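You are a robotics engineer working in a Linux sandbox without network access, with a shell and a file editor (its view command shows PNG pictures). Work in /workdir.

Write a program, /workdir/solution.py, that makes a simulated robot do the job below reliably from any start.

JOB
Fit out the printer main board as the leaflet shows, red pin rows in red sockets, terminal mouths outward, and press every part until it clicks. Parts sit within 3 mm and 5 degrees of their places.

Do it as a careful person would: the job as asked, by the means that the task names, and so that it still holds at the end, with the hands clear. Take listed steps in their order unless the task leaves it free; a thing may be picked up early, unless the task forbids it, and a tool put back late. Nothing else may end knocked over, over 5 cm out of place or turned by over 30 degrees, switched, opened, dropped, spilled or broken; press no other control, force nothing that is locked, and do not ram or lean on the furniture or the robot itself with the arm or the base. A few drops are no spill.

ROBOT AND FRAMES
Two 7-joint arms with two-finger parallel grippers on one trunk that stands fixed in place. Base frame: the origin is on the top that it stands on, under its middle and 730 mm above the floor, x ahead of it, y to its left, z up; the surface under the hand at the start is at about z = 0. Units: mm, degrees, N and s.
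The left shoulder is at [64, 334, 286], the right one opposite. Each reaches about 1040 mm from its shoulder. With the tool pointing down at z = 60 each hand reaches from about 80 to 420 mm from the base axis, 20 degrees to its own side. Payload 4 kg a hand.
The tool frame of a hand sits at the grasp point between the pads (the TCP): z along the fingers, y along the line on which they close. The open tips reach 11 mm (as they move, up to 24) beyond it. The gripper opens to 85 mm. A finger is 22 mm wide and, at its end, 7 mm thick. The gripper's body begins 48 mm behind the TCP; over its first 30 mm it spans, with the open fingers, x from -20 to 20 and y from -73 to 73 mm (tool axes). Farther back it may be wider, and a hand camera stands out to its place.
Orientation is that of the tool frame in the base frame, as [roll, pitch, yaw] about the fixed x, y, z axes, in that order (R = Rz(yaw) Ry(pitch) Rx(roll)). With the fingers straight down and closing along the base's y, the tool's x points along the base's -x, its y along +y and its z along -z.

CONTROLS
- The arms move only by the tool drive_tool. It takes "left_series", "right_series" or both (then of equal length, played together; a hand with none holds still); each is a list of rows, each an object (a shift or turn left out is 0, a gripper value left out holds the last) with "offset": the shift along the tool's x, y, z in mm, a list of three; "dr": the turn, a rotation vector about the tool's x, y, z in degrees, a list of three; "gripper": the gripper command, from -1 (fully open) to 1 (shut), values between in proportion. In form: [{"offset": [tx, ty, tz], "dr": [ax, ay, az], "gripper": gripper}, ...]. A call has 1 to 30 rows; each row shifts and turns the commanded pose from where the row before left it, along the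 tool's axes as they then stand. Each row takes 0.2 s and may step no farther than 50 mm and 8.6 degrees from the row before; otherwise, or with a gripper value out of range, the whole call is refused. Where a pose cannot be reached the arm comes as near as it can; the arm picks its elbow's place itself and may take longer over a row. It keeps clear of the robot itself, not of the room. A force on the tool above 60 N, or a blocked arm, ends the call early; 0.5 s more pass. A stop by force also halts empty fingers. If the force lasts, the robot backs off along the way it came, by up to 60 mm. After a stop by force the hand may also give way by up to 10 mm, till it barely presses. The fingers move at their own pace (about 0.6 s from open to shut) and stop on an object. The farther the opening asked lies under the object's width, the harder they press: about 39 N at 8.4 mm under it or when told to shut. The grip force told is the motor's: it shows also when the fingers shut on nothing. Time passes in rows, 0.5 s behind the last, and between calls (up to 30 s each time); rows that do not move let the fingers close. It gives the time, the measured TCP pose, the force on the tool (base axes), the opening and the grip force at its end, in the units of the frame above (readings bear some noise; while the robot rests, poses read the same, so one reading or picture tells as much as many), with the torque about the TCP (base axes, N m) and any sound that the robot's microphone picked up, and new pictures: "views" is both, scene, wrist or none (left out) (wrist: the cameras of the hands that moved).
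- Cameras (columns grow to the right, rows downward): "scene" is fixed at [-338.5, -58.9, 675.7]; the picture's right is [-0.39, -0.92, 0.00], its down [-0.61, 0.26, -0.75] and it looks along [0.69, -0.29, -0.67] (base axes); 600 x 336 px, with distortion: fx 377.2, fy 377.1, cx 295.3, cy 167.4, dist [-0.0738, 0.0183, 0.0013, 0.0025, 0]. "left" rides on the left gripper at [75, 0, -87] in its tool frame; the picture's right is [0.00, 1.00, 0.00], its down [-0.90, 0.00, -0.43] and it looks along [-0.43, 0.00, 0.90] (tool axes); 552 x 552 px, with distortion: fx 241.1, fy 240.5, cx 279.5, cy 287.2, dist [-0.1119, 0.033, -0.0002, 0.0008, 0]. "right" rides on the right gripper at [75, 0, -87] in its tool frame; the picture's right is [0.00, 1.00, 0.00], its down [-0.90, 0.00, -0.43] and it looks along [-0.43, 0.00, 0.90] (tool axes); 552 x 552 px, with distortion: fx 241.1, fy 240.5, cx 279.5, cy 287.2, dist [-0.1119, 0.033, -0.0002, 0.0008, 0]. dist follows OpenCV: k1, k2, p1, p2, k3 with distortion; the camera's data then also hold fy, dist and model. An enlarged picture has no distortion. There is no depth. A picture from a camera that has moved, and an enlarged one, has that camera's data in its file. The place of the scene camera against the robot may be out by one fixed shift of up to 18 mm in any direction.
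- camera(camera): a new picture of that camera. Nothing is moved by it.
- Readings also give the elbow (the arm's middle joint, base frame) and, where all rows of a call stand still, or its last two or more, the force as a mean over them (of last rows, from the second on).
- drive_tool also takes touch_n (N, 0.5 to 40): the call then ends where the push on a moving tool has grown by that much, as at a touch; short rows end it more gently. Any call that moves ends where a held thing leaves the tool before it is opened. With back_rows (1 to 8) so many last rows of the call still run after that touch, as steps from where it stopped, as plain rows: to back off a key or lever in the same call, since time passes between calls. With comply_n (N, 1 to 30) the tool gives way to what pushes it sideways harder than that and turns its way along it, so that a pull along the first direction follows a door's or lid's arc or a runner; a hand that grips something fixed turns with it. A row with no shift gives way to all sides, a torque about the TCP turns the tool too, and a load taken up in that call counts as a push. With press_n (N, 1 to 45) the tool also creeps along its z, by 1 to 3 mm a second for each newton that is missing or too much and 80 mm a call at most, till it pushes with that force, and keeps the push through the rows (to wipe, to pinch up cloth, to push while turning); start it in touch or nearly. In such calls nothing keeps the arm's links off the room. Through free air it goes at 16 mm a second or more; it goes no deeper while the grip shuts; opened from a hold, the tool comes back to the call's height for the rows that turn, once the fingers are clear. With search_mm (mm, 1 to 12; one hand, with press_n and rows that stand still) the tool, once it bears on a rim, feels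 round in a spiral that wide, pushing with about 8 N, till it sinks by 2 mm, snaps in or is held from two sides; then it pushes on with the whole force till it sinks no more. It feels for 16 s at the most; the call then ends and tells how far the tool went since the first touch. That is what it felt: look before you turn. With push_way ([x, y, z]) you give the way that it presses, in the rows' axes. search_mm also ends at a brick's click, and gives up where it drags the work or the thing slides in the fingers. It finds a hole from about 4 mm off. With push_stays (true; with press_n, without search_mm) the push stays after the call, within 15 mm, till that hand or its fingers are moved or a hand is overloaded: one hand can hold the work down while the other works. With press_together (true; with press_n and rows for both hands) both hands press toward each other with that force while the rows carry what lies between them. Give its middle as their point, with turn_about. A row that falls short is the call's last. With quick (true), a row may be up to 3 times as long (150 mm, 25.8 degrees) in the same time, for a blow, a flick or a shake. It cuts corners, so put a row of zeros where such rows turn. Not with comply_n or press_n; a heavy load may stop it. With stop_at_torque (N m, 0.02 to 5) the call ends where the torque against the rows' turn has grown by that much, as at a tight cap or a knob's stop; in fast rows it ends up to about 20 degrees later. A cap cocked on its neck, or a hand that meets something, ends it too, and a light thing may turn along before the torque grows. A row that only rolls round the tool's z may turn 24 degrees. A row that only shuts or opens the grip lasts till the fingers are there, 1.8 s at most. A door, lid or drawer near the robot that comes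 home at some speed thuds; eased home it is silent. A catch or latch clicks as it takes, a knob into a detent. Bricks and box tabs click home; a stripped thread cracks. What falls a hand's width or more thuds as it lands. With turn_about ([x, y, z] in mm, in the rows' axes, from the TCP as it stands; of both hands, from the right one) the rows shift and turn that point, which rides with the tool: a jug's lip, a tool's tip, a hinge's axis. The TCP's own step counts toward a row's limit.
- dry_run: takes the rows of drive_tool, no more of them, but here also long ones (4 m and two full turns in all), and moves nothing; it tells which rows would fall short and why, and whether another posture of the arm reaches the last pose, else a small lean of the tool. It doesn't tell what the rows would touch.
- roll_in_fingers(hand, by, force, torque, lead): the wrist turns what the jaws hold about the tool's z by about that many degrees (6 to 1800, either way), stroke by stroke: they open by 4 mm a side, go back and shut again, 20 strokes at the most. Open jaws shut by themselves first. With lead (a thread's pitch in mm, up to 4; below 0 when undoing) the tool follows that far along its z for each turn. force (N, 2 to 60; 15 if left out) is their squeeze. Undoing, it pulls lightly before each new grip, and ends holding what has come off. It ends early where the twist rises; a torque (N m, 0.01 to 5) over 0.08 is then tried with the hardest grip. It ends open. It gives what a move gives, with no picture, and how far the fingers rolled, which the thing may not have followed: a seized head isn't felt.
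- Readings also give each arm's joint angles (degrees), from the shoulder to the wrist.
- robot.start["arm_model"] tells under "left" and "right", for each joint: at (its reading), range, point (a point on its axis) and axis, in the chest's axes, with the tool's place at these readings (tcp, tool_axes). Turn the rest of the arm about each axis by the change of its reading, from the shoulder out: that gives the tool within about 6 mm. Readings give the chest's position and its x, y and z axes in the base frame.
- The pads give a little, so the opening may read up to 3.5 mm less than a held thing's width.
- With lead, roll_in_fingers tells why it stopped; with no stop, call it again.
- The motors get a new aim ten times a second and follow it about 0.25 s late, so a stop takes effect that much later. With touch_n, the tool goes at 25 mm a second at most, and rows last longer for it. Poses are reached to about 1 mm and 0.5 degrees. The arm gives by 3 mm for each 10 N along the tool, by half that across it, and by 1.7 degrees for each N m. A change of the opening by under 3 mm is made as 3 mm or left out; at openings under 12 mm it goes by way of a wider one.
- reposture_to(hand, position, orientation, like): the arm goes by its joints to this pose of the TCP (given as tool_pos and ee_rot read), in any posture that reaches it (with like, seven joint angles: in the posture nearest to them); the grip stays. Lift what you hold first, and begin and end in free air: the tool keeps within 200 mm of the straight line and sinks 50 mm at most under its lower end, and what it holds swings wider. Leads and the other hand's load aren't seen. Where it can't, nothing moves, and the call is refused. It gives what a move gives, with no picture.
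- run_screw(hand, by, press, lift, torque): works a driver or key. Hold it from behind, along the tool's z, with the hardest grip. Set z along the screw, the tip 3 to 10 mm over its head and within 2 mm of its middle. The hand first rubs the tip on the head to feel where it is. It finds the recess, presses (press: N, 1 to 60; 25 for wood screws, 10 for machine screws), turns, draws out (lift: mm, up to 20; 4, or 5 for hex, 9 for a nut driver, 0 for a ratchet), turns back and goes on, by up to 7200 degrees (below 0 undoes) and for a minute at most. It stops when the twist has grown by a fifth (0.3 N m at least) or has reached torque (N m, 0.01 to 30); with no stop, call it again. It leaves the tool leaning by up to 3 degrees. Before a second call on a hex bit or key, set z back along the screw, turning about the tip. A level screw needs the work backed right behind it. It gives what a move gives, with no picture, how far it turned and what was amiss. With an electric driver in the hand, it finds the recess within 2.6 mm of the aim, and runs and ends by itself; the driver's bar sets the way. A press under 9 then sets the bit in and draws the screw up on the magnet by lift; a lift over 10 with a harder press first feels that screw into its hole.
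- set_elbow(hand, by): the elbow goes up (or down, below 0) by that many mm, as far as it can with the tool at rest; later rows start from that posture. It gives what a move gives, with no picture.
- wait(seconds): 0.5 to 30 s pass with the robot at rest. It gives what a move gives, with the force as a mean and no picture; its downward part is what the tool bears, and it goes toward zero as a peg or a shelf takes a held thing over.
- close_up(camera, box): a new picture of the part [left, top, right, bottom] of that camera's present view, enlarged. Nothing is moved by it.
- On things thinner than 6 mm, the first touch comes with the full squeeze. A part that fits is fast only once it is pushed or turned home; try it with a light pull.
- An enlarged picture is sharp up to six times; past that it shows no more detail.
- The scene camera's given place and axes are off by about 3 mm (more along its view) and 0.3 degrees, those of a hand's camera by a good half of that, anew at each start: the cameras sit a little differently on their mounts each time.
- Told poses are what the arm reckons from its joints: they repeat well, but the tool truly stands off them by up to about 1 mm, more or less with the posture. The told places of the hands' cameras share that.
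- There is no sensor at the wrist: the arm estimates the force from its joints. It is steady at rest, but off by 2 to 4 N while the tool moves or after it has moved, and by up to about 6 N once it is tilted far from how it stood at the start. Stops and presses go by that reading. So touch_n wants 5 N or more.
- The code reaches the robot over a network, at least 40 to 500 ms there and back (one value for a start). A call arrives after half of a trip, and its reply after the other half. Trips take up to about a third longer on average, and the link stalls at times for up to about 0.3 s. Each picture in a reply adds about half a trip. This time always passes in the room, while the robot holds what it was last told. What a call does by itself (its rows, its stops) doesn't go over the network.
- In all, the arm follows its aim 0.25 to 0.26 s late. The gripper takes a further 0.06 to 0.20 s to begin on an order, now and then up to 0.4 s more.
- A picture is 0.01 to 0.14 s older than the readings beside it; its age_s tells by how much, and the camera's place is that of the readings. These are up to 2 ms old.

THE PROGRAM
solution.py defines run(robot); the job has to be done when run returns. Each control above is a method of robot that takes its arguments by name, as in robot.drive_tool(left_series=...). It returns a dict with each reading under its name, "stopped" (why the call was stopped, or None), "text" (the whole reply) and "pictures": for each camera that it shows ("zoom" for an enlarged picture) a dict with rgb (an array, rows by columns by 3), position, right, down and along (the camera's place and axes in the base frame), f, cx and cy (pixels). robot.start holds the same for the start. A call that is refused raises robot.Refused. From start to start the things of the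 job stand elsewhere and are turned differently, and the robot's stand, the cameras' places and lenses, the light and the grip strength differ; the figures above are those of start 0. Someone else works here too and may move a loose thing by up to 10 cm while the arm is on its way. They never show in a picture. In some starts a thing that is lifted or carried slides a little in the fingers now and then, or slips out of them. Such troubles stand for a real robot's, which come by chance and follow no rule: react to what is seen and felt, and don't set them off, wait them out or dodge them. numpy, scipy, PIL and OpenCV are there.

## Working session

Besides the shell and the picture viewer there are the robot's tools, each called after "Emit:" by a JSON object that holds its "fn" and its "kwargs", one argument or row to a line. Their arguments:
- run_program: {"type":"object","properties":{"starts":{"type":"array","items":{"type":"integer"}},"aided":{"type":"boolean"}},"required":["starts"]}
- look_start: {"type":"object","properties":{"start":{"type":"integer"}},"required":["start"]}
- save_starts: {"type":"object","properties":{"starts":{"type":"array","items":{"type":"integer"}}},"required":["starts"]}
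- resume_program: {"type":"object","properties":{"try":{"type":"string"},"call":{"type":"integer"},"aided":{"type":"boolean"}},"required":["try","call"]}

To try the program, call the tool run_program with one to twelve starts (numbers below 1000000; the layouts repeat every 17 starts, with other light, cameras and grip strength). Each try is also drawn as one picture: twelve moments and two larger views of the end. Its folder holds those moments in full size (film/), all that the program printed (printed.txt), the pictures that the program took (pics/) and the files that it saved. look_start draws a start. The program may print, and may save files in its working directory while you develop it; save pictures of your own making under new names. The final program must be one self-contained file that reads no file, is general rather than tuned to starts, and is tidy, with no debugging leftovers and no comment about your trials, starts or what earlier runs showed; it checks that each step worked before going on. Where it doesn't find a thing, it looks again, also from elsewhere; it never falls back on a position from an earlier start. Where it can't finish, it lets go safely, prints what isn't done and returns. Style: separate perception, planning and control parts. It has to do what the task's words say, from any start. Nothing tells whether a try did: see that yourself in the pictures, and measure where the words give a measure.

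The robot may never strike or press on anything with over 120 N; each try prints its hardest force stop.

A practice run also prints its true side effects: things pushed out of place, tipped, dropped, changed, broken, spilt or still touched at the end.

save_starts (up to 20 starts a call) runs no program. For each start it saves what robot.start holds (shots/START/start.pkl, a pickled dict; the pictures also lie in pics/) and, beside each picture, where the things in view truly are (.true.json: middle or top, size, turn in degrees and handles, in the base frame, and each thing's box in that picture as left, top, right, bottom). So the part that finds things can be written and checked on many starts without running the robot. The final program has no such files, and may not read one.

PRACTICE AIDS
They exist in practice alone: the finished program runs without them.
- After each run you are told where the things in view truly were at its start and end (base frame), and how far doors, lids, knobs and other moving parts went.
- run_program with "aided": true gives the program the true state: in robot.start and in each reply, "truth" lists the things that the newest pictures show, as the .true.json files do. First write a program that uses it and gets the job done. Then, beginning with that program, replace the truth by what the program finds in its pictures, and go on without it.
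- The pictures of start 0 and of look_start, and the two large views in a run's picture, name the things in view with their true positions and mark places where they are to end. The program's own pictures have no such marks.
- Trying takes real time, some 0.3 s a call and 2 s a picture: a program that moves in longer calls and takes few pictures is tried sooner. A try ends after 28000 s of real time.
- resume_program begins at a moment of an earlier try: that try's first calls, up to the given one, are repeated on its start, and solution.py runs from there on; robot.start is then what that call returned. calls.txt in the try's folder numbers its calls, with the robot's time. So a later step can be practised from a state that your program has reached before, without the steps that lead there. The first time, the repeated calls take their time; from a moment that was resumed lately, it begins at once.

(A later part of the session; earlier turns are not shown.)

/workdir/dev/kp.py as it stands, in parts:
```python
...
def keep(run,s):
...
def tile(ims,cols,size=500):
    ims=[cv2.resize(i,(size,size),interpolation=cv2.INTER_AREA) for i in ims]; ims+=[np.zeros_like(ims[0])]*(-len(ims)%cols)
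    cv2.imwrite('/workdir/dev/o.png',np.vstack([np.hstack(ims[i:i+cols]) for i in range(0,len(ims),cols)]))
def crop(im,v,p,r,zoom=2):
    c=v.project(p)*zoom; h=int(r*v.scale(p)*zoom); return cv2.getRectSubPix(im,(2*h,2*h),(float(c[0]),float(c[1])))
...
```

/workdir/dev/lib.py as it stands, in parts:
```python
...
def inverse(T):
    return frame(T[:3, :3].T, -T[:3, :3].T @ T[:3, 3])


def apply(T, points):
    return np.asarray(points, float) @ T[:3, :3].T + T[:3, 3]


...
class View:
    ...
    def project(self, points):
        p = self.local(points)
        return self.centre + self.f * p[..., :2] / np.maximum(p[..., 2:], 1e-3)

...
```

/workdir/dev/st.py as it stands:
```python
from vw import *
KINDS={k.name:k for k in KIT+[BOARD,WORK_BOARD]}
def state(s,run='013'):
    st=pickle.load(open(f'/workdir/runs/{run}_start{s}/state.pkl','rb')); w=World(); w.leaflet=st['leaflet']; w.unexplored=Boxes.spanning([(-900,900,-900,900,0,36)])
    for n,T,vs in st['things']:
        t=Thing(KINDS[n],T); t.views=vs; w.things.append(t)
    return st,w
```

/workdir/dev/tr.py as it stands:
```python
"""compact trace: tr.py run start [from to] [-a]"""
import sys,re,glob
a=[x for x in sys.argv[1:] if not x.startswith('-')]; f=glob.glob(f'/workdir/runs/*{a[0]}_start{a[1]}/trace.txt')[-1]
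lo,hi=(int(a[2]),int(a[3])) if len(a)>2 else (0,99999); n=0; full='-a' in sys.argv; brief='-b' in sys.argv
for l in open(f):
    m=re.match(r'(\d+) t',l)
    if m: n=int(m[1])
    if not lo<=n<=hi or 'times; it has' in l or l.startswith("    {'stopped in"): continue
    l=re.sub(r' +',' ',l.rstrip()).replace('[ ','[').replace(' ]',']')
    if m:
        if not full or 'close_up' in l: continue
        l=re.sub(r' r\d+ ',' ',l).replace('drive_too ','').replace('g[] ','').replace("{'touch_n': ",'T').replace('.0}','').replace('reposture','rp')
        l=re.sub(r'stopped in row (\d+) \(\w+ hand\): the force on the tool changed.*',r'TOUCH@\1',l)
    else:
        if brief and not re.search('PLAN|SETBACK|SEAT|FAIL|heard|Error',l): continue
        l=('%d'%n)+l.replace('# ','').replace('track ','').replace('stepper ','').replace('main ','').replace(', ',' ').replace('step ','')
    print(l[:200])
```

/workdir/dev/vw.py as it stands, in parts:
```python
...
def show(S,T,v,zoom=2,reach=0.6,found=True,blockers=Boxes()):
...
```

```bash
cd /workdir; cat dev/kp.py; sed -n 1,400p src/25_fit.py
```

```text
from st import *
KINDS['fuse stand']=STAND
def keep(run,s):
    f=open(glob.glob(f'/workdir/runs/*{run}_start{s}/keep.pkl')[-1],'rb'); out=[]
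    def fat(v): v.rgb=cv2.imdecode(v.rgb,1); return v
    while True:
        try: x=list(pickle.load(f))
        except (EOFError,pickle.UnpicklingError): return out
        if x[1]=='track': fat(x[4])
        if x[1]=='rec': [fat(v) for v in x[4]]
        out.append(x)
def planworld(x):
    w=World(); w.leaflet=x[4]; w.unexplored=Boxes.spanning([(-900,900,-900,900,0,36)])
    for n,T,seat in x[3]:
        t=Thing(KINDS[n],T); t.seat=None if seat is None else STEPS[seat]; w.things.append(t)
    return w,STEPS[x[2]]
def tile(ims,cols,size=500):
    ims=[cv2.resize(i,(size,size),interpolation=cv2.INTER_AREA) for i in ims]; ims+=[np.zeros_like(ims[0])]*(-len(ims)%cols)
    cv2.imwrite('/workdir/dev/o.png',np.vstack([np.hstack(ims[i:i+cols]) for i in range(0,len(ims),cols)]))
def crop(im,v,p,r,zoom=2):
    c=v.project(p)*zoom; h=int(r*v.scale(p)*zoom); return cv2.getRectSubPix(im,(2*h,2*h),(float(c[0]),float(c[1])))
if __name__=='__main__':
    # kp.py run start n[:kindprefix] ... 
    K=keep(sys.argv[1],sys.argv[2]); ims=[]
    for a in sys.argv[3:]:
        n,_,k=a.partition(':'); raw=k.endswith('!'); k=k.rstrip('!')
        for x in K:
            if x[0]!=int(n) or x[1]=='plan' or not x[2].startswith(k): continue
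            kind=KINDS[x[2]]; pose=x[-3]
            for v in [x[4]] if x[1]=='track' else x[4]:
                im=show(kind.shape,moved(pose,9999*Z*raw),v,3); im=crop(im,v,apply(pose,kind.shape.middle),min(kind.shape.radius*1.2+8,60),3)
                im=cv2.resize(im,(500,500),interpolation=cv2.INTER_AREA); cv2.putText(im,'%s %s'%(n,x[2]),(4,16),0,0.55,(255,255,0),2); ims.append(im)
            break
    tile(ims,3 if len(ims)!=4 else 2)
# ======================================================================
# Perception: the pose of a known shape
# ======================================================================

WORTH = {BLACK: (1, 1.2), GREY: (0.1, 0.6), WHITE: (0.2, 1)}     # of a pixel that has, or lacks, such a common colour


def nudged(T, step, about):
    """The pose T, shifted by step[:3] and turned by the rotation vector step[3:] about a point."""
    R = Rotation.from_rotvec(step[3:]).as_matrix()
    return frame(R, step[:3] + about - R @ about) @ T


class Evidence:
    """For each pixel of a view near a place, how much it speaks for each colour of a shape."""

    def __init__(self, view, shape, place, others=Boxes()):
        self.view, self.shape = view, shape
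        self.scale = float(view.scale(place))
        self.grain = max(1.0, self.scale * shape.radius / 50)
        self.corner = view.project(place) - 100 * self.grain
        grid = (self.corner + np.stack(np.meshgrid(np.arange(201), np.arange(201)), -1) * self.grain).astype(np.float32)
        rgb = cv2.remap(cv2.GaussianBlur(view.smooth, (0, 0), self.grain / 3), grid, None, cv2.INTER_LINEAR)
        hidden = view.covered(view.fingers + others)
        known = cv2.remap((~hidden).astype(np.uint8), grid, None, cv2.INTER_NEAREST) > 0
        known[[0, -1]] = known[:, [0, -1]] = False
        self.weights = np.zeros((WHITE + 1, 201, 201), np.float32)
        self.likeness = np.zeros((WHITE + 1, 201, 201), np.float32)
        for colour in set(shape.colours):
            like = likeness(rgb, colour)
            for_it, against = WORTH.get(colour, (2, 2))
            self.likeness[colour] = np.where(known, like, np.nan)
            self.weights[colour] = known * (like * for_it - (1 - like) * against)

    def blurred(self, millimetres):
        sigma = millimetres * self.scale / self.grain
        return np.array([cv2.GaussianBlur(w, (0, 0), sigma) if w.any() else w for w in self.weights])

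    def patch(self, colour, place, radius):
        """The pixel in the middle of a colour's patch of about a radius near a place, and the patch's area."""
        like, cells = np.nan_to_num(self.likeness[colour]), np.stack(np.meshgrid(np.arange(201), np.arange(201)), -1)
        middle, cell = (self.view.project(place) - self.corner) / self.grain, self.grain / self.scale
        for _ in range(8):
            mass = like * (np.linalg.norm(cells - middle, axis=2) * cell < radius) + 1e-9
            middle = np.tensordot(mass, cells, 2) / mass.sum()
        return self.corner + middle * self.grain, mass.sum() * cell ** 2

    def showing(self, rotations, places):
        """How large each point of the shape's skin shows, for many rotations and places."""
        _, areas, _, shows = self.shape.skin
        toward = (unit(self.view.eye - places)[..., None, :] @ rotations)[:, 0].astype(np.float32)
        return np.maximum(toward @ areas.T.astype(np.float32), 0) * shows[np.argmax(toward @ DIRECTIONS.T, axis=1)]

    def scores(self, weights, rotations, places):
        """How well the shape explains the view, for many rotations and places of its middle."""
        points, _, colours, _ = self.shape.skin
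        view, seen = self.view, self.showing(rotations, places)
        R = (view.pose[:3, :3].T @ rotations).astype(np.float32)
        middle = view.local(places).astype(np.float32)
        p = R @ (points - self.shape.middle).T.astype(np.float32) + middle[..., None]
        scale = np.float32(view.f) / np.maximum(p[:, 2], 10)
        u, v = (np.clip((p[:, i] * scale + np.float32(view.centre[i] - self.corner[i])) / np.float32(self.grain) + 0.5,
                        0, 200).astype(np.int32) for i in (0, 1))
        return np.sum(weights.ravel()[(colours * 201 + v) * 201 + u] * seen * scale ** 2, axis=1) / self.scale ** 2

    def verdict(self, T, blockers):
        """The exact score of one pose, and the share of its visible surface that has the right colour."""
        cells = np.stack(np.meshgrid(np.arange(201), np.arange(201)), -1).reshape(-1, 2)
        pixels = self.corner + cells * self.grain
        near = np.linalg.norm(pixels - self.view.project(apply(T, self.shape.middle)), axis=1)
        some = near < self.shape.radius * self.scale * 1.1
        cells, rays = cells[some], self.view.rays(pixels[some])
        ranges, colours = self.shape.first_hits(apply(inverse(T), self.view.eye), rays @ T[:3, :3])
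        hit = colours != OPEN
        if len(blockers):
            hit[hit] = blockers.entries(self.view.eye, rays[hit]).min(axis=1) > ranges[hit] - 0.8
        index = colours[hit], cells[hit, 1], cells[hit, 0]
        like = self.likeness[index]
        like = like[np.isfinite(like)]
        return self.weights[index].sum() * (self.grain / self.scale) ** 2, like.mean() if len(like) > 30 else np.nan


def centred_on(colour, shape, evidence, rotations, place):
    """For each rotation, where the shape's middle is if its colour makes the patch that is seen near a place."""
    points, _, colours, _ = shape.skin
    own = points[colours == colour] - shape.middle
    radius = 1.1 * np.linalg.norm(own - own.mean(axis=0), axis=1).max()
    A, b = np.eye(3) * 0.01, np.tile(place * 0.01, (len(rotations), 1))
    for e in evidence:
        pixel, area = e.patch(colour, place, radius)
        if area > 6:
            seen = e.showing(rotations, place)[:, colours == colour] + 1e-6
            offsets = (rotations @ (seen @ own / seen.sum(axis=1, keepdims=True))[..., None])[..., 0]
            across = np.eye(3) - np.outer(*[e.view.rays(pixel)] * 2)
            A, b = A + across, b + (e.view.eye - offsets) @ across
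    return b @ np.linalg.inv(A)


def scored(evidence, weights, R, p):
    """How well a shape explains all views, for many rotations and places of its middle."""
    return np.concatenate([sum(e.scores(w, R[i:i + 600], p[i:i + 600]) for e, w in zip(evidence, weights))
                           for i in range(0, len(R), 600)])


def distinct(kind, R, p, score, count, degrees):
    """The best of some rotations and places that differ from each other."""
    kept, left = [], np.argsort(-score)
    while len(kept) < count and len(left):
        kept.append(left[0])
        nearness = np.einsum("nij,kij->nk", R[left], R[left[0]] @ np.array(kind.alike)).max(axis=1)
        apart = np.linalg.norm(p[left] - p[left[0]], axis=1) > kind.shape.radius / 3
        left = left[(nearness < 1 + 2 * np.cos(np.radians(degrees))) | apart]
    return R[kept], p[kept], score[kept]


def placed(kind, evidence, rotations, place):
    """Some rotations, each with the places of the middle that the kind's colours suggest, and their scores."""
    R = np.tile(rotations, (len(kind.marks), 1, 1))
    p = np.concatenate([centred_on(colour, kind.shape, evidence, rotations, place) for colour in kind.marks])
    return R, p, scored(evidence, [e.blurred(kind.shape.radius / 10) for e in evidence], R, p)


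def resting_poses(kind, evidence, place):
    """The few poses of a thing that lies on one of its sides which explain the views' colours best."""
    rotations = np.concatenate([UPRIGHT @ aligning(rest, Z) for rest in kind.rests])
    R, p, _ = distinct(kind, *placed(kind, evidence, rotations, place), 10, 25)
    return [frame(r, middle - r @ kind.shape.middle) for r, middle in zip(R, p)]


def rough_poses(kind, evidence, place):
    """The few poses of a thing that lies in any way which explain the views' colours best."""
    random, shape = np.random.default_rng(2), kind.shape
    size, slack = shape.radius, 0.9 + shape.radius / 22
    R, p, score = placed(kind, evidence, kind.ways, place)
    for count, apart, blur, rounds in ((48, 17, size / 14, ((slack, 7), (slack / 2, 7), (slack / 3, 5))),
                                       (14, 20, size / 30, ((0.8, 5), (0.5, 4), (0.4, 3), (0.3, 2), (0.2, 1.5)))):
        R, p, score = distinct(kind, R, p, score, count, apart)
        weights, tries, rows = [e.blurred(blur) for e in evidence], 40, np.arange(len(R))
        for step, degrees in rounds:
            shifts = random.normal(0, step, (len(R), tries, 3))
            spins = random.normal(0, np.radians(degrees), (len(R), tries, 3))
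            shifts[:, 0] = spins[:, 0] = 0

            def varied(shifts, spins):
                turned = Rotation.from_rotvec(spins.reshape(-1, 3)).as_matrix().reshape(len(R), -1, 3, 3) @ R[:, None]
                places = p[:, None] + shifts
                scores = scored(evidence, weights, turned.reshape(-1, 3, 3), places.reshape(-1, 3))
                return turned, places, scores.reshape(len(R), -1)

            order = np.argsort(-varied(shifts, spins)[2], axis=1)
            picks = [[a[rows[:, None], order[:, :n]].mean(axis=1) for n in (1, 3, 8)] for a in (shifts, spins)]
            turned, places, scores = varied(*(np.stack(pick, axis=1) for pick in picks))
            best = scores.argmax(axis=1)
            R, p, score = turned[rows, best], places[rows, best], scores[rows, best]
    R, p, score = distinct(kind, R, p, score, 5, 15)
    return [frame(r, middle - r @ shape.middle) for r, middle in zip(R, p)]


class Outline:
    """The edges of a shape that should show in a view, and where they are found."""

    def __init__(self, shape, T, view, reach, blockers):
        eye = apply(inverse(T), view.eye)
        points = apply(T, shape.edge_points)
        pixels = view.project(points)
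        along = (view.project(points + 0.1 * shape.edge_ways @ T[:3, :3].T) - pixels) * 10
        sight = shape.edge_probes - eye
        distance = np.linalg.norm(sight, axis=1)
        i = np.nonzero(view.inside(pixels, 6) & (np.linalg.norm(along, axis=1) > 0.25 * view.scale(points)))[0]
        i = i[shape.first_hits(eye, unit(sight[i]))[0] > distance[i]]
        if len(blockers):
            i = i[blockers.entries(view.eye, unit(points[i] - view.eye)).min(axis=1) > distance[i] - 0.8]
        self.expected, self.view = len(i), view
        self.points, self.weights = np.zeros((0, 3)), np.zeros(0)
        if not len(i):
            return
        pixels, along = pixels[i], unit(along[i])
        across = along[:, ::-1] * (1, -1)
        sides = [shape.first_hits(eye, view.rays(pixels + way * across) @ T[:3, :3])[1] for way in (-1.5, 1.5)]
        weights = np.where(sides[0] == sides[1], 0.3, 1.0)
        weights *= np.where((sides[0] == GOLD) | (sides[1] == GOLD), 0.2 if reach < 1 else 0.01, 1)
        offsets, quality = self.search(view.smooth, pixels, along, across, sides, weights,
                                       max(reach * float(np.median(view.scale(points[i]))), 1.5))
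        self.expected = weights.sum()
        found = quality > 0
        self.points, self.across = shape.edge_points[i[found]], across[found]
        self.pixels, self.weights = (pixels + offsets[:, None] * across)[found], (weights * quality)[found]

    @staticmethod
    def search(picture, pixels, along, across, sides, weights, reach):
        """For each edge point, the offset of the step in colour that fits it best, and how well."""
        steps = np.arange(-np.ceil(reach) - 2.5, np.ceil(reach) + 2.6, 0.5)
        line = pixels[:, None] + steps[:, None] * across[:, None]
        profile = sum(cv2.remap(picture, (line + k * along[:, None]).astype(np.float32), None, cv2.INTER_LINEAR,
                                borderMode=cv2.BORDER_REPLICATE) for k in (-1.5, 0, 1.5)) / 3
        root = np.sqrt(profile + 0.05)
        slope = np.linalg.norm(root[:, 4:] - root[:, :-4], axis=2)[:, 1:-1]
        middle = slope[:, 1:-1]
        quality = (middle >= slope[:, 2:]) * (middle > slope[:, :-2]) * ramp(middle, 0.055, 0.07)
        ends = profile[:, :-8], profile[:, 8:]
        for own, other, here, there in ((*sides, *ends), (*sides[::-1], *ends[::-1])):
            for colour in set(own) - {OPEN}:
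                rows = own == colour
                doubt = 0.1 if colour in HUES and colour != GREEN else 0.4
                quality[rows] *= doubt + (1 - doubt) * likeness(here[rows], colour)
                rows &= (other != colour) & (colour in HUES)
                if rows.any():
                    quality[rows] *= 1 - 0.7 * likeness(there[rows], colour)
        worth, steps = quality * np.sqrt(middle), steps[4:-4]
        shifts = np.array(list(itertools.product(np.linspace(-reach, reach, 13), repeat=2)))
        near = np.max(worth[:, None] * np.exp(-((steps - steps[:, None]) / max(reach / 4, 0.7)) ** 2), axis=2)
        columns = np.clip(np.round((across @ shifts.T - steps[0]) * 2), 0, len(steps) - 1).astype(int)
        votes = weights @ np.take_along_axis(near, columns, axis=1)
        common = across @ shifts[np.argmax(votes * np.exp(-np.sum(shifts ** 2, axis=1) / (3 * reach) ** 2))]
        best = np.argmax(worth * np.exp(-((steps - common[:, None]) / max(reach * 0.7, 1.5)) ** 2), axis=1)
        rows = np.arange(len(best))
        a, b, c = (slope[rows, best + k] for k in range(3))
        return steps[best] + np.clip(0.25 * (a - c) / np.minimum(a - 2 * b + c, -1e-9), -0.3, 0.3), quality[rows, best]

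    def misfit(self, T):
        """The points at a pose, their misses in mm, and the ways in which these grow."""
        view, points = self.view, apply(T, self.points)
        local = view.local(points)
        misses = np.sum((view.project(points) - self.pixels) * self.across, axis=1) * local[:, 2] / view.f
        depthwise = -np.sum(self.across * local[:, :2], axis=1) / local[:, 2]
        return points, misses, np.column_stack([self.across, depthwise]) @ view.pose[:3, :3].T

    def equations(self, T, about, tolerance):
        """Normal equations for a small step of the pose about a point."""
        if len(self.points) < 4:
            return np.zeros((6, 6)), np.zeros(6)
        points, misses, ways = self.misfit(T)
        blur = np.hypot(0.05, 0.4 / np.median(self.view.scale(points)))
        weights = self.weights / (1 + (misses / max(tolerance, blur)) ** 2) ** 2
        weights *= min(1.0, 20 / weights.sum()) / blur ** 2
        J = np.hstack([ways, np.cross(points - about, ways)])
        return J.T @ (J * weights[:, None]), -J.T @ (misses * weights)

    def support(self, T):
        """The share of the expected edges that is found in place."""
        if len(self.points) < 4:
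            return 0.0
        points, misses, _ = self.misfit(T)
        limit = np.hypot(0.2, 1.2 / self.view.scale(points))
        return float(np.sum(self.weights / (1 + (misses / limit) ** 4)) / self.expected)


def weight_of(millimetres, degrees):
    """The 6 x 6 weight of a step of a pose that is known to so much along and about each axis."""
    return np.diag(np.concatenate([np.broadcast_to(millimetres, 3), np.radians(np.broadcast_to(degrees, 3))]) ** -2.0)


def step_between(Ta, Tb, point):
    """The step from one pose to another about a point that rides with them."""
    return np.concatenate([apply(Tb, point) - apply(Ta, point),
                           Rotation.from_matrix(Tb[:3, :3] @ Ta[:3, :3].T).as_rotvec()])


def view_weight(view, place, radius, astray):
    """How far one view can be trusted at best: its place may be astray, and a thing's size tells little of its range."""
    spread = np.linalg.inv(weight_of(astray, np.hypot(0.12, 6 / radius)))
    spread[:3, :3] += np.outer(*[(place - view.eye) * 0.2 / radius] * 2)
    return np.linalg.inv(spread)


class Fit:
    """A pose fitted to the edges in some views, with its weight and the share of the edges that agree.

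    Each view may see the thing a small step off the common pose. A prior is a pose with the weight of a step
    away from it.
    """

    def __init__(self, shape, T, views, reaches=(1.2, 0.7, 0.4), blockers=Boxes(), prior=None):
        about = apply(T, shape.middle)
        trusts = [view_weight(view, about, shape.radius, 0.2 if len(views) == 1 else 0.5) for view in views]
        asides, seeming = np.zeros((len(views), 6)), [T] * len(views)
        for reach in reaches:
            outlines = [Outline(shape, own, view, reach, view.fingers + blockers) for view, own in zip(views, seeming)]
            for tolerance in (reach, reach / 2, reach / 3):
                H, g = map(np.array, zip(*(outline.equations(own, about, tolerance) for outline, own in zip(outlines, seeming))))
                g = g[..., None] + H @ asides[..., None]
                loose = np.linalg.inv(H + trusts)
                self.weight = A = np.sum(H - H @ loose @ H, axis=0)
                b = np.sum(g - H @ loose @ g, axis=0)[:, 0]
                if prior is not None:
                    A, b = A + prior[1], b + prior[1] @ step_between(T, prior[0], shape.middle)
                step = np.linalg.solve(A + weight_of(4 * reach, np.degrees(4 * reach / shape.radius)), b)
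                T, asides = nudged(T, step, about), (loose @ (g - H @ step[:, None]))[..., 0]
                about = apply(T, shape.middle)
                seeming = [nudged(T, aside, about) for aside in asides]
        expected = [outline.expected for outline in outlines]
        found = [outline.support(own) for outline, own in zip(outlines, seeming)]
        self.pose, self.support = T, float(np.dot(found, expected) / max(sum(expected), 8))


def mount_error(shape, views, fits):
    """How a hand's camera sits off its told place, from the poses that one thing seems to have in its views."""
    seeming = [view.told @ inverse(view.pose) @ fit.pose for view, fit in zip(views, fits)]
    middle = apply(seeming[0], shape.middle)
    A, b = np.zeros((12, 12)), np.zeros(12)
    A[:6, :6], A[6:, 6:] = weight_of(50, 20), weight_of(1.7, 0.2)
    for view, fit, T in zip(views, fits, seeming):
        R, weight = view.pose[:3, :3], fit.weight * ramp(fit.support, 0.25, 0.15)
        J = np.hstack([np.eye(6), -np.block([[R, np.cross(R.T, middle - view.eye).T], [np.zeros((3, 3)), R]])])
        A, b = A + J.T @ weight @ J, b + J.T @ weight @ step_between(seeming[0], T, shape.middle)
    return nudged(np.eye(4), np.linalg.solve(A, b)[6:], np.zeros(3))
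```

```bash
cd /workdir; sed -n 1,135p src/27_find.py
```

```text
class Sighting:
    """A thing of a kind at a fitted pose, judged by its colours and its edges."""

    def __init__(self, kind, fit, evidence, blockers=Boxes()):
        self.kind, self.pose, self.support = kind, fit.pose, fit.support
        scores, shares = np.array([e.verdict(fit.pose, blockers) for e in evidence]).T
        self.score = scores.sum()
        self.match = float(np.mean(shares[np.isfinite(shares)])) if np.isfinite(shares).any() else 0.0
        self.merit = max(self.score, 1) * fit.support ** 1.5
        self.clear = True           # whether it stands out from its twins

    @property
    def credible(self):
        return self.match > 0.6 and self.support > 0.38

    @property
    def sure(self):
        return self.match > 0.65 and self.support > 0.56

    @property
    def as_expected(self):
        """Less proof is needed for a thing that is where it should be."""
        return self.support > 0.2 and self.match > 0.35 and self.match + self.support > 0.8


def recognise(kind, views, place, others=Boxes()):
    """The best sighting of a kind of thing near a place; other things are neither it nor see-through."""
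    shape = kind.shape
    evidence = [Evidence(view, shape, place, others.grown(0.5)) for view in views]
    reaches = (min(shape.radius / 5, 5), min(shape.radius / 7, 3), 1.5, 1, 0.6, 0.4)

    def sighted(T):
        return Sighting(kind, Fit(shape, T, views, reaches, others), evidence)

    def best_of(poses, *earlier):
        return max([*map(sighted, poses), *earlier], key=lambda sighting: sighting.merit)

    best = best_of(rough_poses(kind, evidence, place))
    if best.match > 0.55 and not best.sure:
        best = best_of(resting_poses(kind, evidence, place), best)
    for degrees in (25, 15):
        if best.match > 0.55 and best.support > 0.25 and not best.sure:
            middle = apply(best.pose, shape.middle)
            best = best_of([nudged(best.pose, np.append(np.zeros(3), np.radians(degrees) * axis), middle)
                            for axis in spread_directions(10)], best)
    for twin in kind.twins:
        pair = sorted([best, sighted(best.pose @ twin)], key=lambda sighting: -sighting.merit)
        if np.allclose(twin[:3, 2], Z):
            pair.sort(key=lambda sighting: -sighting.score)
            pair[0].clear = pair[0].score - pair[1].score > 20
        best = pair[0]
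    return best


def track(kind, T, view, axes, sway, others):
    """A thing as one view shows it near the pose T, from which it may have slid and turned in a plane.

    The plane's normal is the last of the axes. The sway is how far the thing is commonly off along each of them, by
    how many degrees it tips out of the plane, and by how many it turns in it. The more it is to have moved, the
    more proof that takes.
    """
    shape, middle = kind.shape, apply(T, kind.shape.middle)
    evidence = Evidence(view, shape, middle)

    def sighted(start, millimetres, degrees):
        both = np.kron(np.eye(2), axes)
        prior = T, both @ weight_of(millimetres, (sway[3], sway[3], degrees)) @ both.T
        return Sighting(kind, Fit(shape, start, [view], (2.2, 1.3, 0.7, 0.4), others, prior), [evidence], others)

    def searched(degrees, spins):
        slides = np.array(list(itertools.product(*[np.linspace(-1, 1, 13)] * 2, spins)))
        R = Rotation.from_rotvec(np.outer(slides[:, 2] * min(9 / shape.radius, 0.6), axes[:, 2])).as_matrix()
        places = middle + 9 * slides[:, :2] @ axes[:, :2].T
        scores = scored([evidence], [evidence.blurred(0.9)], R @ T[:3, :3], places)
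        i = np.argmax(scores - 0.1 * np.abs(scores.max()) * np.sum(slides ** 2, axis=1))
        return sighted(frame(R[i]) @ moved(T, places[i] @ R[i] - middle), (4, 4, sway[2]), degrees)

    near = sighted(T, sway[:3], sway[4])
    still = np.linalg.norm(apply(near.pose, shape.middle) - middle) < 1.2
    if still and near.sure:
        return near
    doubt = 1.5 if still else 1.0
    options = [(near, 1), (searched(sway[4], [0]), doubt), (searched(20, np.linspace(-1, 1, 11)), 1.4 * doubt)]
    return max((option for option in options if option[0] is near or option[0].credible),
               key=lambda option: option[0].merit / option[1])[0]


def lined_up(shape, T, view, reach, others=Boxes()):
    """The pose T, shifted across a view to where the shape's colours fit best."""
    middle = apply(T, shape.middle)
    evidence = Evidence(view, shape, middle, others)
    steps = np.linspace(-reach, reach, 21)
    shifts = np.array(list(itertools.product(steps, steps))) @ aligning(Z, middle - view.eye)[:, :2].T
    scores = evidence.scores(evidence.blurred(reach / 8), np.tile(T[:3, :3], (len(shifts), 1, 1)), middle + shifts)
    return moved(T, shifts[np.argmax(scores)])


def calibrate(views, T):
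    """From views of the main board by one hand, that camera's mount error and the board's pose."""
    shape, error = BOARD.shape, np.eye(4)
    for reach in (8, 3):
        fits = [Fit(shape, lined_up(shape, T, view, reach), [view], (3, 2, 1, 0.6, 0.4),
                    prior=(T, weight_of(5, (1, 1, 2)))) for view in views]
        error = mount_error(shape, views, fits)
        for view in views:
            view.correct(error)
        joint = Fit(shape, T, views, (3, 1.5, 0.8, 0.4))
        T = joint.pose
    return error, joint


# ======================================================================
# Perception: the bench as a whole
# ======================================================================

def find_work_board(views):
    """The pose whose outline follows the work board's wooden rim best, and the share of it that does."""
    length, width, height = WORK_BOARD_SIZE
    u, v = np.meshgrid(np.arange(-80, 800.0), np.arange(-300, 330.0))
    total, count = np.zeros(u.shape, np.float32), np.zeros(u.shape, np.float32)
    for view in views:
        red, green, blue = np.moveaxis(view.smooth, -1, 0)
        warmth = (red - blue) / (red + green + blue + 0.1)
        warmth = np.maximum(warmth, np.median(warmth[green > 0.5]) - 0.01)
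        rim = np.minimum(cv2.morphologyEx(warmth, cv2.MORPH_TOPHAT, np.ones((11, 11))) / 0.04, 1)
        values, shown = view.sample(rim, on_bench(u, v, height - 1))
        shown &= ~view.sample(view.covered(view.arms), on_bench(u, v, height))[0]
        total, count = total + values * shown, count + shown
    rim = total / np.maximum(count, 1)
    along, across = np.linspace(-0.5, 0.5, 60) * length, np.linspace(-0.5, 0.5, 40) * width
    outline = np.array([(x, side * width / 2) for x in along for side in (-1, 1)]
                       + [(side * length / 2, y) for y in across for side in (-1, 1)])
    best = np.array([350, 10, 0.0])
```

```bash
cd /workdir; export OMP_NUM_THREADS=1; python3 dev/kp.py 020 1 332:step '332:step!' && cp dev/o.png /tmp/a.png && python3 dev/kp.py 020 4 321:step '321:step!' && cp dev/o.png /tmp/b.png && python3 dev/kp.py 020 4 407:main '407:main!' && python3 -c "
import cv2,numpy as np
a=[cv2.imread(f)[:,:1000] for f in ('/tmp/a.png','/tmp/b.png','dev/o.png')]
cv2.imwrite('dev/o.png',cv2.resize(np.hstack([np.vstack([x[:,:500],x[:,500:]]) for x in a]),None,fx=0.9,fy=0.9,interpolation=cv2.INTER_AREA))" && echo ok; python3 dev/tr.py 020 4 403 424 | cut -c1-150;  python3 dev/tr.py 020 4 0 160 | cut -c1-130
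```

```text
ok
403 {'heard': 'snap'}
407 board m 0.48 s 0.26 FAIL [0.54 0.11 -0.02] [-0.0 -0.1 -0.1] err [1.49 0.55 0.02] tilt 0/0 pre [1.06 0.82 0.04] tilt 0/0
407 SETBACK the board is not where it was
407 SETBACK the board is not where it was
413 rec board 3 [355. 13. 39.] m 0.47 s 0.10 True err [3.01 -3.87 -35.76] tilt 55/0
413 SETBACK the board does not show
419 rec driver 2 [385. 42. 16.] m 0.76 s 0.64 True err [0.71 0.33 2.18] tilt 1/0
420 Traceback (most recent call last):
420 File "/workdir/dev/go.py" line 39 in go
420 f.fill(seat); tr.say('SEAT',seat.kind.name,f.is_filled(seat))
420 ~~~~~~^^^^^^
420 File "/workdir/dev/lib.py" line 2672 in fill
420 self.scout.provide(seat.kind)
420 ~~~~~~~~~~~~~~~~~~^^^^^^^^^^^
420 File "/workdir/dev/lib.py" line 2407 in provide
420 self.find_carrier(thing)
420 ~~~~~~~~~~~~~~~~~^^^^^^^
420 File "/workdir/dev/lib.py" line 2386 in find_carrier
420 views.append(self.crew.look(carrier.middle 130 distance views))
420 ~~~~~~~~~~~~~~^^^^^^^^^^^^^^^^^^^^^^^^^^^^^^^^^^^^^^
420 File "/workdir/dev/lib.py" line 2252 in look
420 return self.picture(arm place radius)
420 ~~~~~~~~~~~~^^^^^^^^^^^^^^^^^^^^
420 File "/workdir/dev/lib.py" line 2236 in picture
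420 view other = arm.look(place radius) self.other(arm)
420 ~~~~~~~~^^^^^^^^^^^^^^^
420 File "/workdir/dev/lib.py" line 2157 in look
420 picture = self.link.call("close_up" camera=self.name box=box)["pictures"]["zoom"]
420 ~~~~~~~~~~~~~~^^^^^^^^^^^^^^^^^^^^^^^^^^^^^^^^^^^^^^^
420 File "/workdir/dev/log.py" line 12 in call2
420 r=call(c,**k); s.n+=1
420 File "/workdir/dev/log.py" line 28 in call2
420 if time.time()-s.t0>s.limit: s.limit=1e9; raise TimeoutError('real time limit')
420 ^^^^^^^^^^^^^^^^^^^^^^^^^^^^^^^^^^^^^
420TimeoutError: real time limit
420
29 rec board 4 [343. 34. 16.] m 0.66 s 0.42 True err [1.51 0.39 0.2] tilt 0/0
42 rec board 4 [351. 13. 29.] m 0.58 s 0.17 True err [-0.46 -2.85 -5.8] tilt 10/0
44 rec board 5 [351. 13. 29.] m 0.63 s 0.34 True err [0.79 -0.52 3.09] tilt 1/0
52 rec driver 2 [97. -111. 16.] m 0.81 s 0.68 True err [1.52 -0.17 0.52] tilt 69/69
52 rec radio module 2 [97. -111. 16.] m 0.36 s 0.12 True err [-114.94 -53.29 -9.16] tilt 113/0
60 rec driver 2 [93. 138. 16.] m 0.86 s 0.77 True err [0.68 -0.34 1.32] tilt 104/104
60 rec radio module 2 [93. 138. 16.] m 0.30 s 0.09 True err [60.54 138.8 -14.] tilt 104/0
66 rec driver 2 [150. -115. 16.] m 0.81 s 0.66 True err [0.43 0.2 1.88] tilt 111/112
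66 rec radio module 2 [150. -115. 16.] m 0.16 s 0.11 True err [-82.98 -90.74 -8.1] tilt 112/0
73 rec driver 2 [157. 87. 16.] m 0.85 s 0.71 True err [0.99 -0.57 1.85] tilt 104/104
73 rec radio module 2 [157. 87. 16.] m 0.34 s 0.14 True err [68.96 42.28 0.19] tilt 127/0
77 rec driver 2 [94. 54. 16.] m 0.72 s 0.69 True err [0.89 -0.35 2.01] tilt 104/104
77 rec radio module 2 [94. 54. 16.] m 0.32 s 0.11 True err [-6.64 67.65 0.02] tilt 118/0
85 rec radio module 2 [139. 4. 16.] m 0.79 s 0.59 True err [1.41 -0.49 1.33] tilt 0/0
91 rec fan bridge 2 [173. -64. 16.] m 0.94 s 0.62 True err [1.18 0.64 -0.37] tilt 0/0
98 rec orange terminal 2 [440. 89. 16.] m 0.93 s 0.55 True err [1.39 0.83 0.01] tilt 91/90
100 rec orange terminal 3 [438. 89. 19.] m 0.93 s 0.55 True err [1.29 0.86 0.07] tilt 91/90
107 rec yellow fuse 2 [470. 16. 16.] m 0.77 s 0.61 True err [1.65 1.07 0.91] tilt 87/87
114 rec green terminal 2 [140. -183. 16.] m 0.83 s 0.36 True err [-276.41 120.02 6.36] tilt 82/90
116 rec green terminal 3 [144. -181. 25.] m 0.65 s 0.24 True err [-267.3 117.53 14.47] tilt 108/90
119 rec green terminal 4 [152. -177. 33.] m 0.68 s 0.22 True err [-264.26 120.33 15.06] tilt 163/90
128 rec fan 2 [492. -121. 16.] m 0.96 s 0.96 True err [0.67 0.47 0.68] tilt 20/19
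132 rec red fuse 2 [502. 66. 16.] m 0.96 s 0.74 True err [0.15 -0.43 1.99] tilt 87/87
144 rec green terminal 2 [63. 176. 16.] m 0.87 s 0.19 True err [-202.16 333.81 -8.32] tilt 99/90
147 rec green terminal 3 [59. 180. 11.] m 0.78 s 0.21 True err [-212.13 326.17 1.19] tilt 94/90
150 rec green terminal 4 [57. 168. 20.] m 0.79 s 0.24 True err [-212.62 328.94 -1.84] tilt 87/90
154 SETBACK no free way for the left arm
157 rec green terminal 2 [423. -72. 16.] m 0.86 s 0.51 True err [0.82 0.18 -0.08] tilt 93/90
159 rec green terminal 3 [425. -70. 19.] m 0.78 s 0.43 True err [0.59 0.49 -0.36] tilt 91/90
159 PLAN driver driver t69 l w13 s38 -33>38 [210 44] c11.6 [94. -116. 13.] 4s
```

View /workdir/dev/o.png

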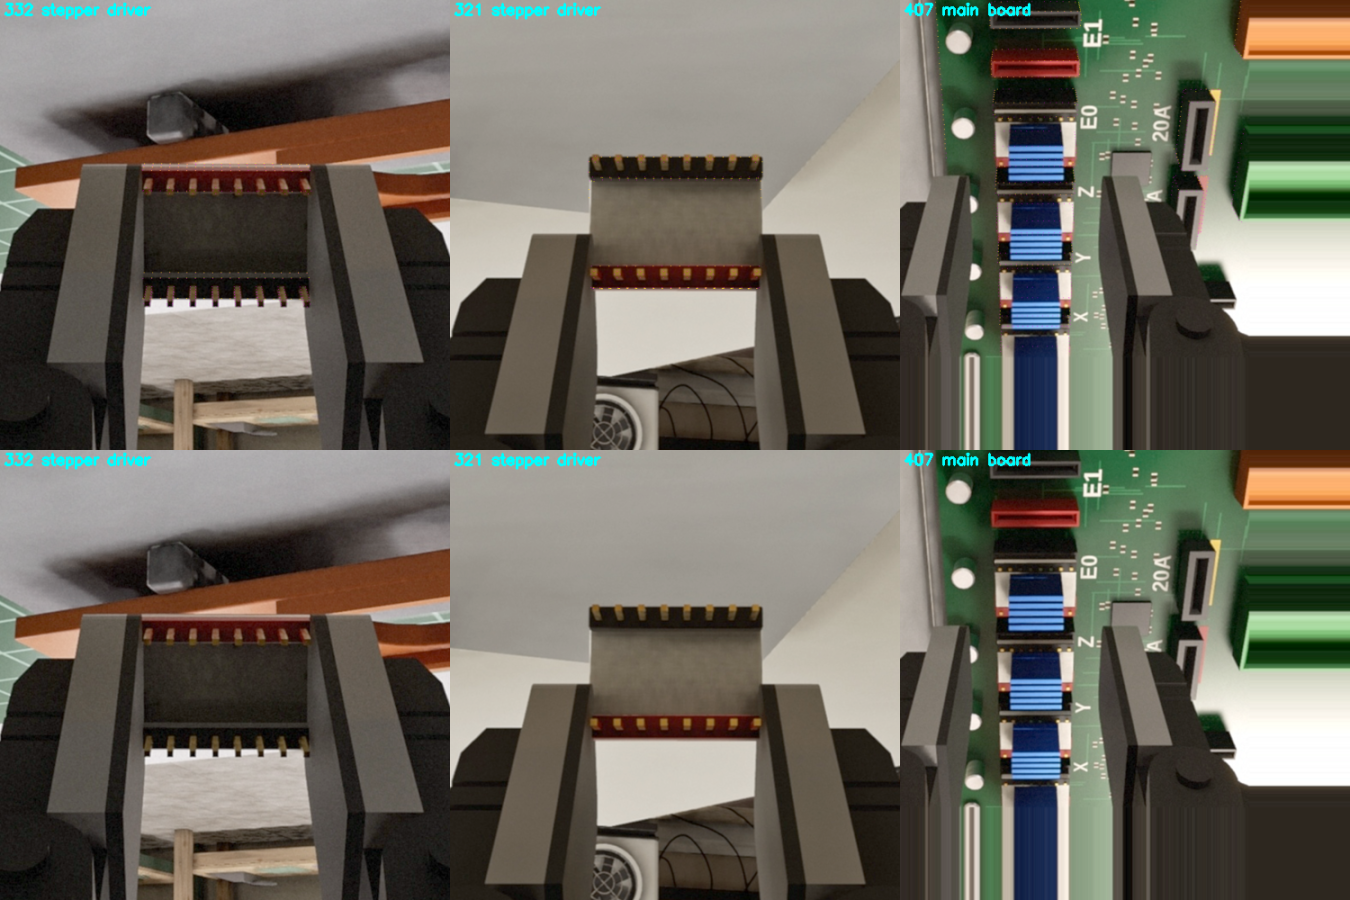

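```bash
cd /workdir; export OMP_NUM_THREADS=1; for s in 0 1 3 6 13 16; do python3 dev/tr.py 020 $s | grep "fuse stand" | sed "s/^/$s: /"; done; cat dev/st.py; cat > dev/t23.py <<'E'
from kp import *
ims=[]
for s in (0,3,6,13,16):
    for x in keep('020',s):
        if x[1]=='track' and x[2]=='fuse stand':
            v=x[4]; pose=x[3]
            im=show(STAND.shape,pose,v,3); im=crop(im,v,apply(pose,STAND.shape.middle),24,3)
            im=cv2.resize(im,(400,400),interpolation=cv2.INTER_AREA); cv2.putText(im,'%s %s'%(s,x[0]),(4,16),0,0.55,(255,255,0),2); ims.append(im)
tile(ims[:12],4,350)
E
python3 dev/t23.py && echo ok
```

```text
0: 390 fuse stand m 0.84 s 0.70 [0.61 2.28 0.2] [0.0 -0.0 -0.8]
0: 396 fuse stand m 0.76 s 0.62 [0.31 -0.21 -0.01] [0.0 0.0 0.7]
1: 497 fuse stand m 0.89 s 0.57 [0.44 0.37 0.02] [-0.0 0.0 0.0]
3: 451 fuse stand m 0.83 s 0.70 [1.0 -0.01 0.02] [-0.0 -0.0 -0.1]
3: 457 fuse stand m 0.57 s 0.60 [-0.1 1.13 0.06] [-0.0 -0.0 0.1]
6: 404 fuse stand m 0.86 s 0.66 [1.88 0.22 0.04] [-0.0 0.0 -0.5]
6: 410 fuse stand m 0.65 s 0.61 [0.06 1.07 0.07] [-0.0 -0.0 0.0]
13: 523 fuse stand m 0.83 s 0.63 [1.36 0.32 0.01] [0.0 0.0 -0.1]
13: 529 fuse stand m 0.51 s 0.48 [-0.04 1.2 0.04] [0.0 0.0 0.2]
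16: 414 fuse stand m 0.92 s 0.61 [-1.03 -1.02 -0.0] [-0.0 -0.0 -0.0]
16: 420 fuse stand m 0.71 s 0.61 [0.24 0.86 0.05] [-0.0 0.0 -0.1]
16: 480 fuse stand m 0.90 s 0.62 [0.68 -2.92 -0.09] [-0.0 -0.0 0.1]
16: 488 fuse stand m 0.99 s 0.46 [0.11 10.15 0.18] [-0.0 -0.0 0.1]
from vw import *
KINDS={k.name:k for k in KIT+[BOARD,WORK_BOARD]}
def state(s,run='013'):
    st=pickle.load(open(f'/workdir/runs/{run}_start{s}/state.pkl','rb')); w=World(); w.leaflet=st['leaflet']; w.unexplored=Boxes.spanning([(-900,900,-900,900,0,36)])
    for n,T,vs in st['things']:
        t=Thing(KINDS[n],T); t.views=vs; w.things.append(t)
    return st,w
ok
```

View /workdir/dev/o.png

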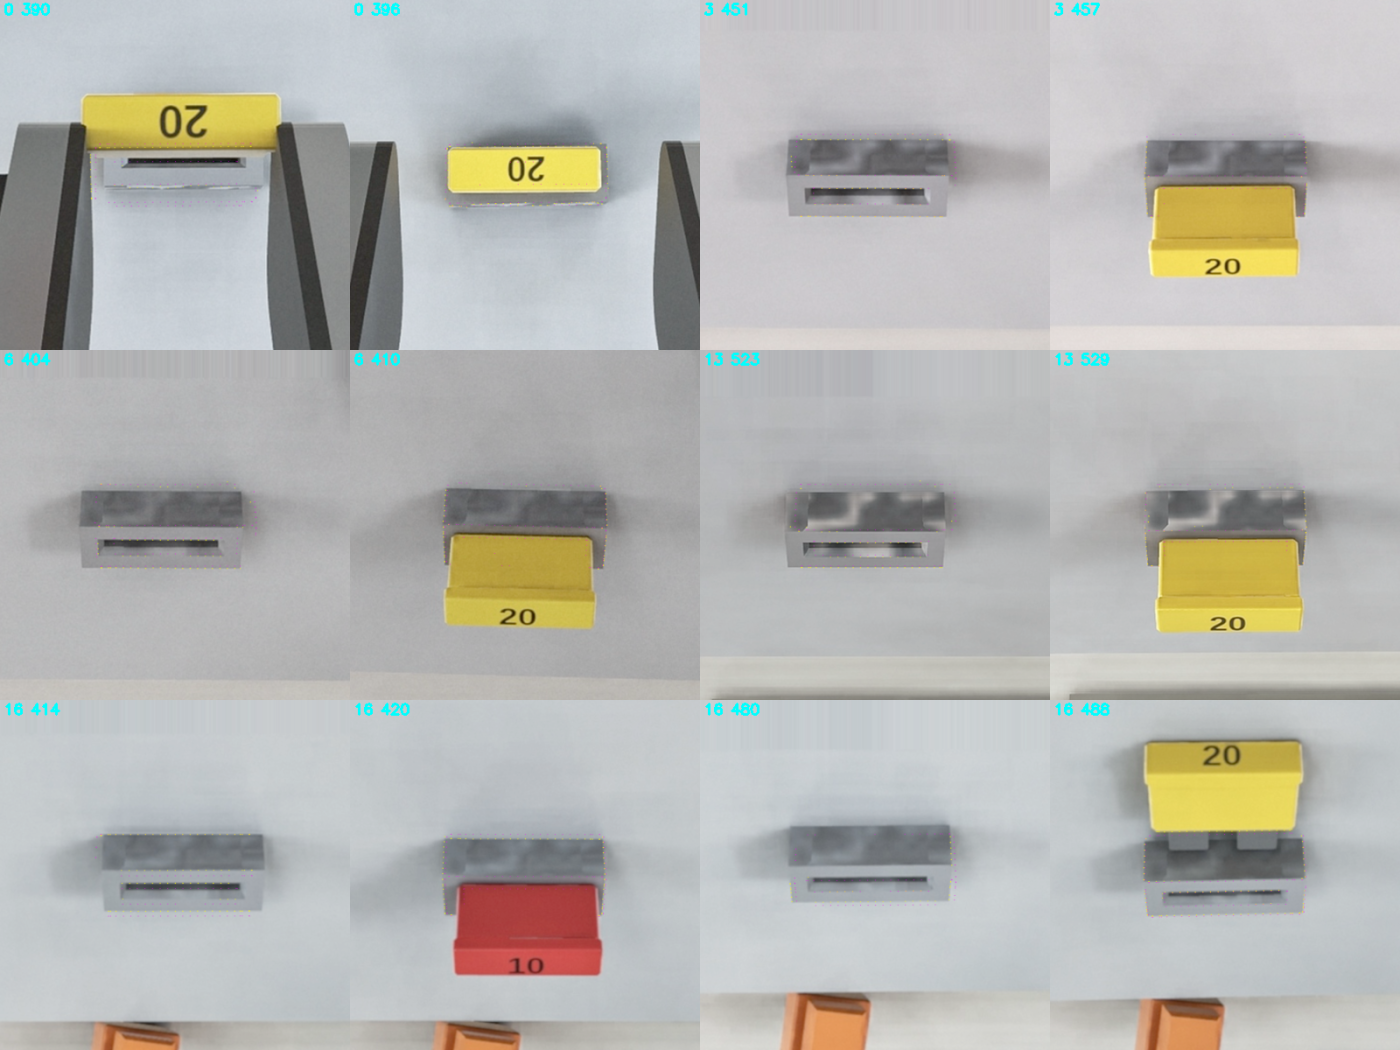

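```bash
cd /workdir; export OMP_NUM_THREADS=1; cat > dev/t24.py <<'E'
from kp import *
from scipy.signal import find_peaks
for s in (0,1,3,6,13,16):
    for x in keep('020',s):
        if x[1]=='track' and x[2]=='fuse stand' and x[0] in (390,497,451,404,523,414,480,488):
            v=x[4]; pose=x[3]; eye=apply(inverse(pose),v.eye)
            ys=np.arange(-16,16,0.05); out=[]
            for xs in (np.linspace(-5,5,9),):
                P=apply(pose,np.stack(np.broadcast_arrays(xs[:,None],ys[None],7.0),-1))
                g=cv2.remap(v.rgb.astype(np.float32).mean(2),v.project(P).astype(np.float32),None,cv2.INTER_LINEAR).mean(0)
                d=np.gradient(cv2.GaussianBlur(g[None],(0,0),3)[0]); i,_=find_peaks(abs(d),height=0.35)
                print(s,x[0],'eye',eye.round(),'tan %.2f'%(eye[1]/(eye[2]-7)),[(round(ys[k],2),round(float(d[k]),1)) for k in i])
            if x[0]!=390:
                P=apply(pose,np.stack(np.broadcast_arrays(ys[None],np.array([[0.]])+(ys[i[np.argmin(d[i])]] if 0 else x[-3][1,3]*0),7.0),-1))
                c=apply(inverse(pose),x[-3][:3,3])
                P=apply(pose,np.stack(np.broadcast_arrays(ys[None],c[1]+np.linspace(-0.8,0.8,5)[:,None],7.0),-1))
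                g=cv2.remap(v.rgb.astype(np.float32).mean(2),v.project(P).astype(np.float32),None,cv2.INTER_LINEAR).mean(0)
                d=np.gradient(cv2.GaussianBlur(g[None],(0,0),3)[0]); i,_=find_peaks(abs(d),height=0.35)
                print('      x',[(round(ys[k],2),round(float(d[k]),1)) for k in i])
E
python3 dev/t24.py | sed 's/np.float64//g'
```

```text
0 390 eye [ -1. -15. 182.] tan -0.09 [((-10.15), -0.4), ((-7.25), -0.4), ((-5.25), -0.7), ((-4.5), -0.8), ((-3.2), -1.1), ((-2.2), -2.0), ((-1.85), 2.9), ((0.75), -8.8), ((1.35), -7.8), ((2.1), 16.4), ((3.1), -8.9), ((3.6), 4.9), ((4.3), 0.6), ((4.95), -4.1), ((5.65), 2.7), ((5.95), 2.9), ((6.65), -1.0), ((7.5), 0.6), ((8.0), -1.6), ((8.55), -2.3), ((9.15), 5.9), ((9.75), 0.4), ((10.35), -2.1), ((10.7), 2.3), ((11.25), 0.9), ((12.3), 0.4), ((14.6), 0.4)]
1 497 eye [  -1. -119.  126.] tan -1.00 [((-14.0), -0.4), ((-12.55), -0.5), ((-11.3), -0.6), ((-10.25), -0.6), ((-9.75), -0.7), ((-9.0), -4.0), ((-3.8), -0.5), ((-2.5), 3.9), ((-0.05), -8.0), ((1.25), 5.5), ((3.1), 0.8), ((5.4), 2.5), ((6.25), 0.5)]
      x [((-14.35), -0.5), ((-13.75), -0.6), ((-12.9), -1.0), ((-10.9), -0.4), ((-10.45), -0.6), ((-8.05), -3.7), ((-7.25), -2.9), ((-3.6), 0.4), ((-1.4), -0.4), ((-0.8), -0.4), ((3.05), -0.5), ((6.0), 0.5), ((7.4), -0.4), ((8.15), 3.9), ((9.0), 2.5), ((9.55), -0.4), ((11.35), -0.7), ((12.8), 0.4), ((15.15), 0.5)]
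3 451 eye [  -1. -120.  128.] tan -0.99 [((-11.95), -0.7), ((-10.95), -1.0), ((-10.4), -1.0), ((-9.35), -4.2), ((-8.7), 0.5), ((-7.8), -0.7), ((-5.2), 0.6), ((-3.85), -0.9), ((-2.9), 8.0), ((-0.5), -11.0), ((0.2), 0.8), ((0.9), 6.6), ((2.6), 2.4), ((4.4), -0.5), ((5.0), 4.3)]
      x [((-12.9), -0.5), ((-12.5), -0.4), ((-9.85), -0.6), ((-7.5), 1.5), ((-6.7), -8.9), ((-5.5), -0.9), ((-4.8), -0.5), ((-2.95), 0.9), ((-2.45), 0.8), ((-2.05), 0.7), ((0.5), -0.5), ((2.55), -0.5), ((3.4), -0.4), ((3.75), -0.4), ((6.5), 0.4), ((7.25), -0.6), ((8.7), 3.0), ((9.55), 5.9), ((11.9), 2.9)]
6 404 eye [   1. -120.  128.] tan -1.00 [((-12.7), -0.4), ((-11.95), -0.4), ((-11.4), -0.6), ((-10.45), -0.6), ((-9.85), -1.0), ((-9.1), -4.2), ((-7.85), -0.5), ((-3.8), -0.6), ((-3.25), -0.4), ((-2.6), 6.6), ((-0.2), -9.7), ((0.5), 0.7), ((1.25), 6.2), ((2.95), 1.6), ((5.35), 2.7), ((6.1), 0.4)]
      x [((-12.75), -0.4), ((-12.1), -0.6), ((-10.35), -0.5), ((-9.15), -0.5), ((-8.8), 0.4), ((-6.75), -0.4), ((-6.3), 0.4), ((-5.8), -7.1), ((-1.7), 0.6), ((4.0), -0.4), ((6.3), 0.4), ((6.95), 0.4), ((7.35), 0.4), ((9.0), -0.5), ((9.7), 3.5), ((10.5), 3.6), ((12.95), 1.2)]
13 523 eye [   1. -130.  112.] tan -1.24 [((-13.3), -0.6), ((-12.5), -0.7), ((-12.25), -0.7), ((-11.55), -0.7), ((-11.15), -0.6), ((-10.3), -2.4), ((-9.5), 0.4), ((-8.8), -1.0), ((-5.0), 0.4), ((-3.6), -0.9), ((-2.85), -0.9), ((-2.3), 7.6), ((-1.8), -0.5), ((-0.45), 0.5), ((0.0), -9.6), ((0.5), 1.0), ((1.2), 7.0), ((1.8), 0.8), ((2.4), 0.4), ((3.15), -0.7), ((5.55), 5.2)]
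      x [((-13.15), -0.4), ((-9.45), -1.8), ((-7.15), 2.6), ((-6.3), -6.8), ((-5.35), -1.1), ((-2.0), 1.7), ((1.05), -0.5), ((1.9), -0.4), ((3.1), -0.9), ((6.4), 0.8), ((6.9), 1.0), ((8.4), -0.7), ((9.0), 1.8), ((9.85), 5.3), ((12.2), 2.7)]
16 414 eye [  -0. -122.  126.] tan -1.02 [((-14.25), -0.4), ((-11.9), -1.0), ((-11.5), -0.9), ((-10.45), -6.4), ((-9.85), 0.4), ((-5.85), 0.6), ((-4.95), -0.5), ((-3.95), 5.0), ((-1.5), -8.6), ((-0.2), 6.2), ((1.6), 1.1), ((4.0), 2.6)]
      x [((-15.5), -0.4), ((-14.6), -0.6), ((-14.05), -0.5), ((-13.35), -0.4), ((-12.0), -0.9), ((-8.75), -5.8), ((-4.4), 0.6), ((3.65), 0.4), ((5.75), -0.4), ((6.65), 3.2), ((7.45), 3.6), ((9.85), 0.8), ((13.4), 0.4)]
16 480 eye [  -0. -129.  109.] tan -1.27 [((-15.4), -0.9), ((-13.65), -4.2), ((-6.95), -0.5), ((-5.75), 5.4), ((-3.3), -8.3), ((-2.25), 5.1), ((-0.25), 1.5), ((2.05), 2.9)]
      x [((-13.75), -0.4), ((-12.85), -0.4), ((-10.1), -1.8), ((-7.85), -0.9), ((-6.95), -6.4), ((-4.25), 0.4), ((-2.7), 0.7), ((0.5), -0.4), ((3.1), -0.4), ((7.45), -0.4), ((8.3), 2.6), ((9.1), 2.7), ((11.45), 1.9)]
16 488 eye [   1. -132.  106.] tan -1.33 [((-13.05), -8.2), ((-11.35), -0.4), ((-9.3), -2.6), ((-8.65), 0.6), ((-6.75), 0.5), ((-2.85), 6.6), ((-0.35), -8.1), ((0.6), 4.7), ((2.65), 1.6), ((5.0), 2.8)]
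      x []
```

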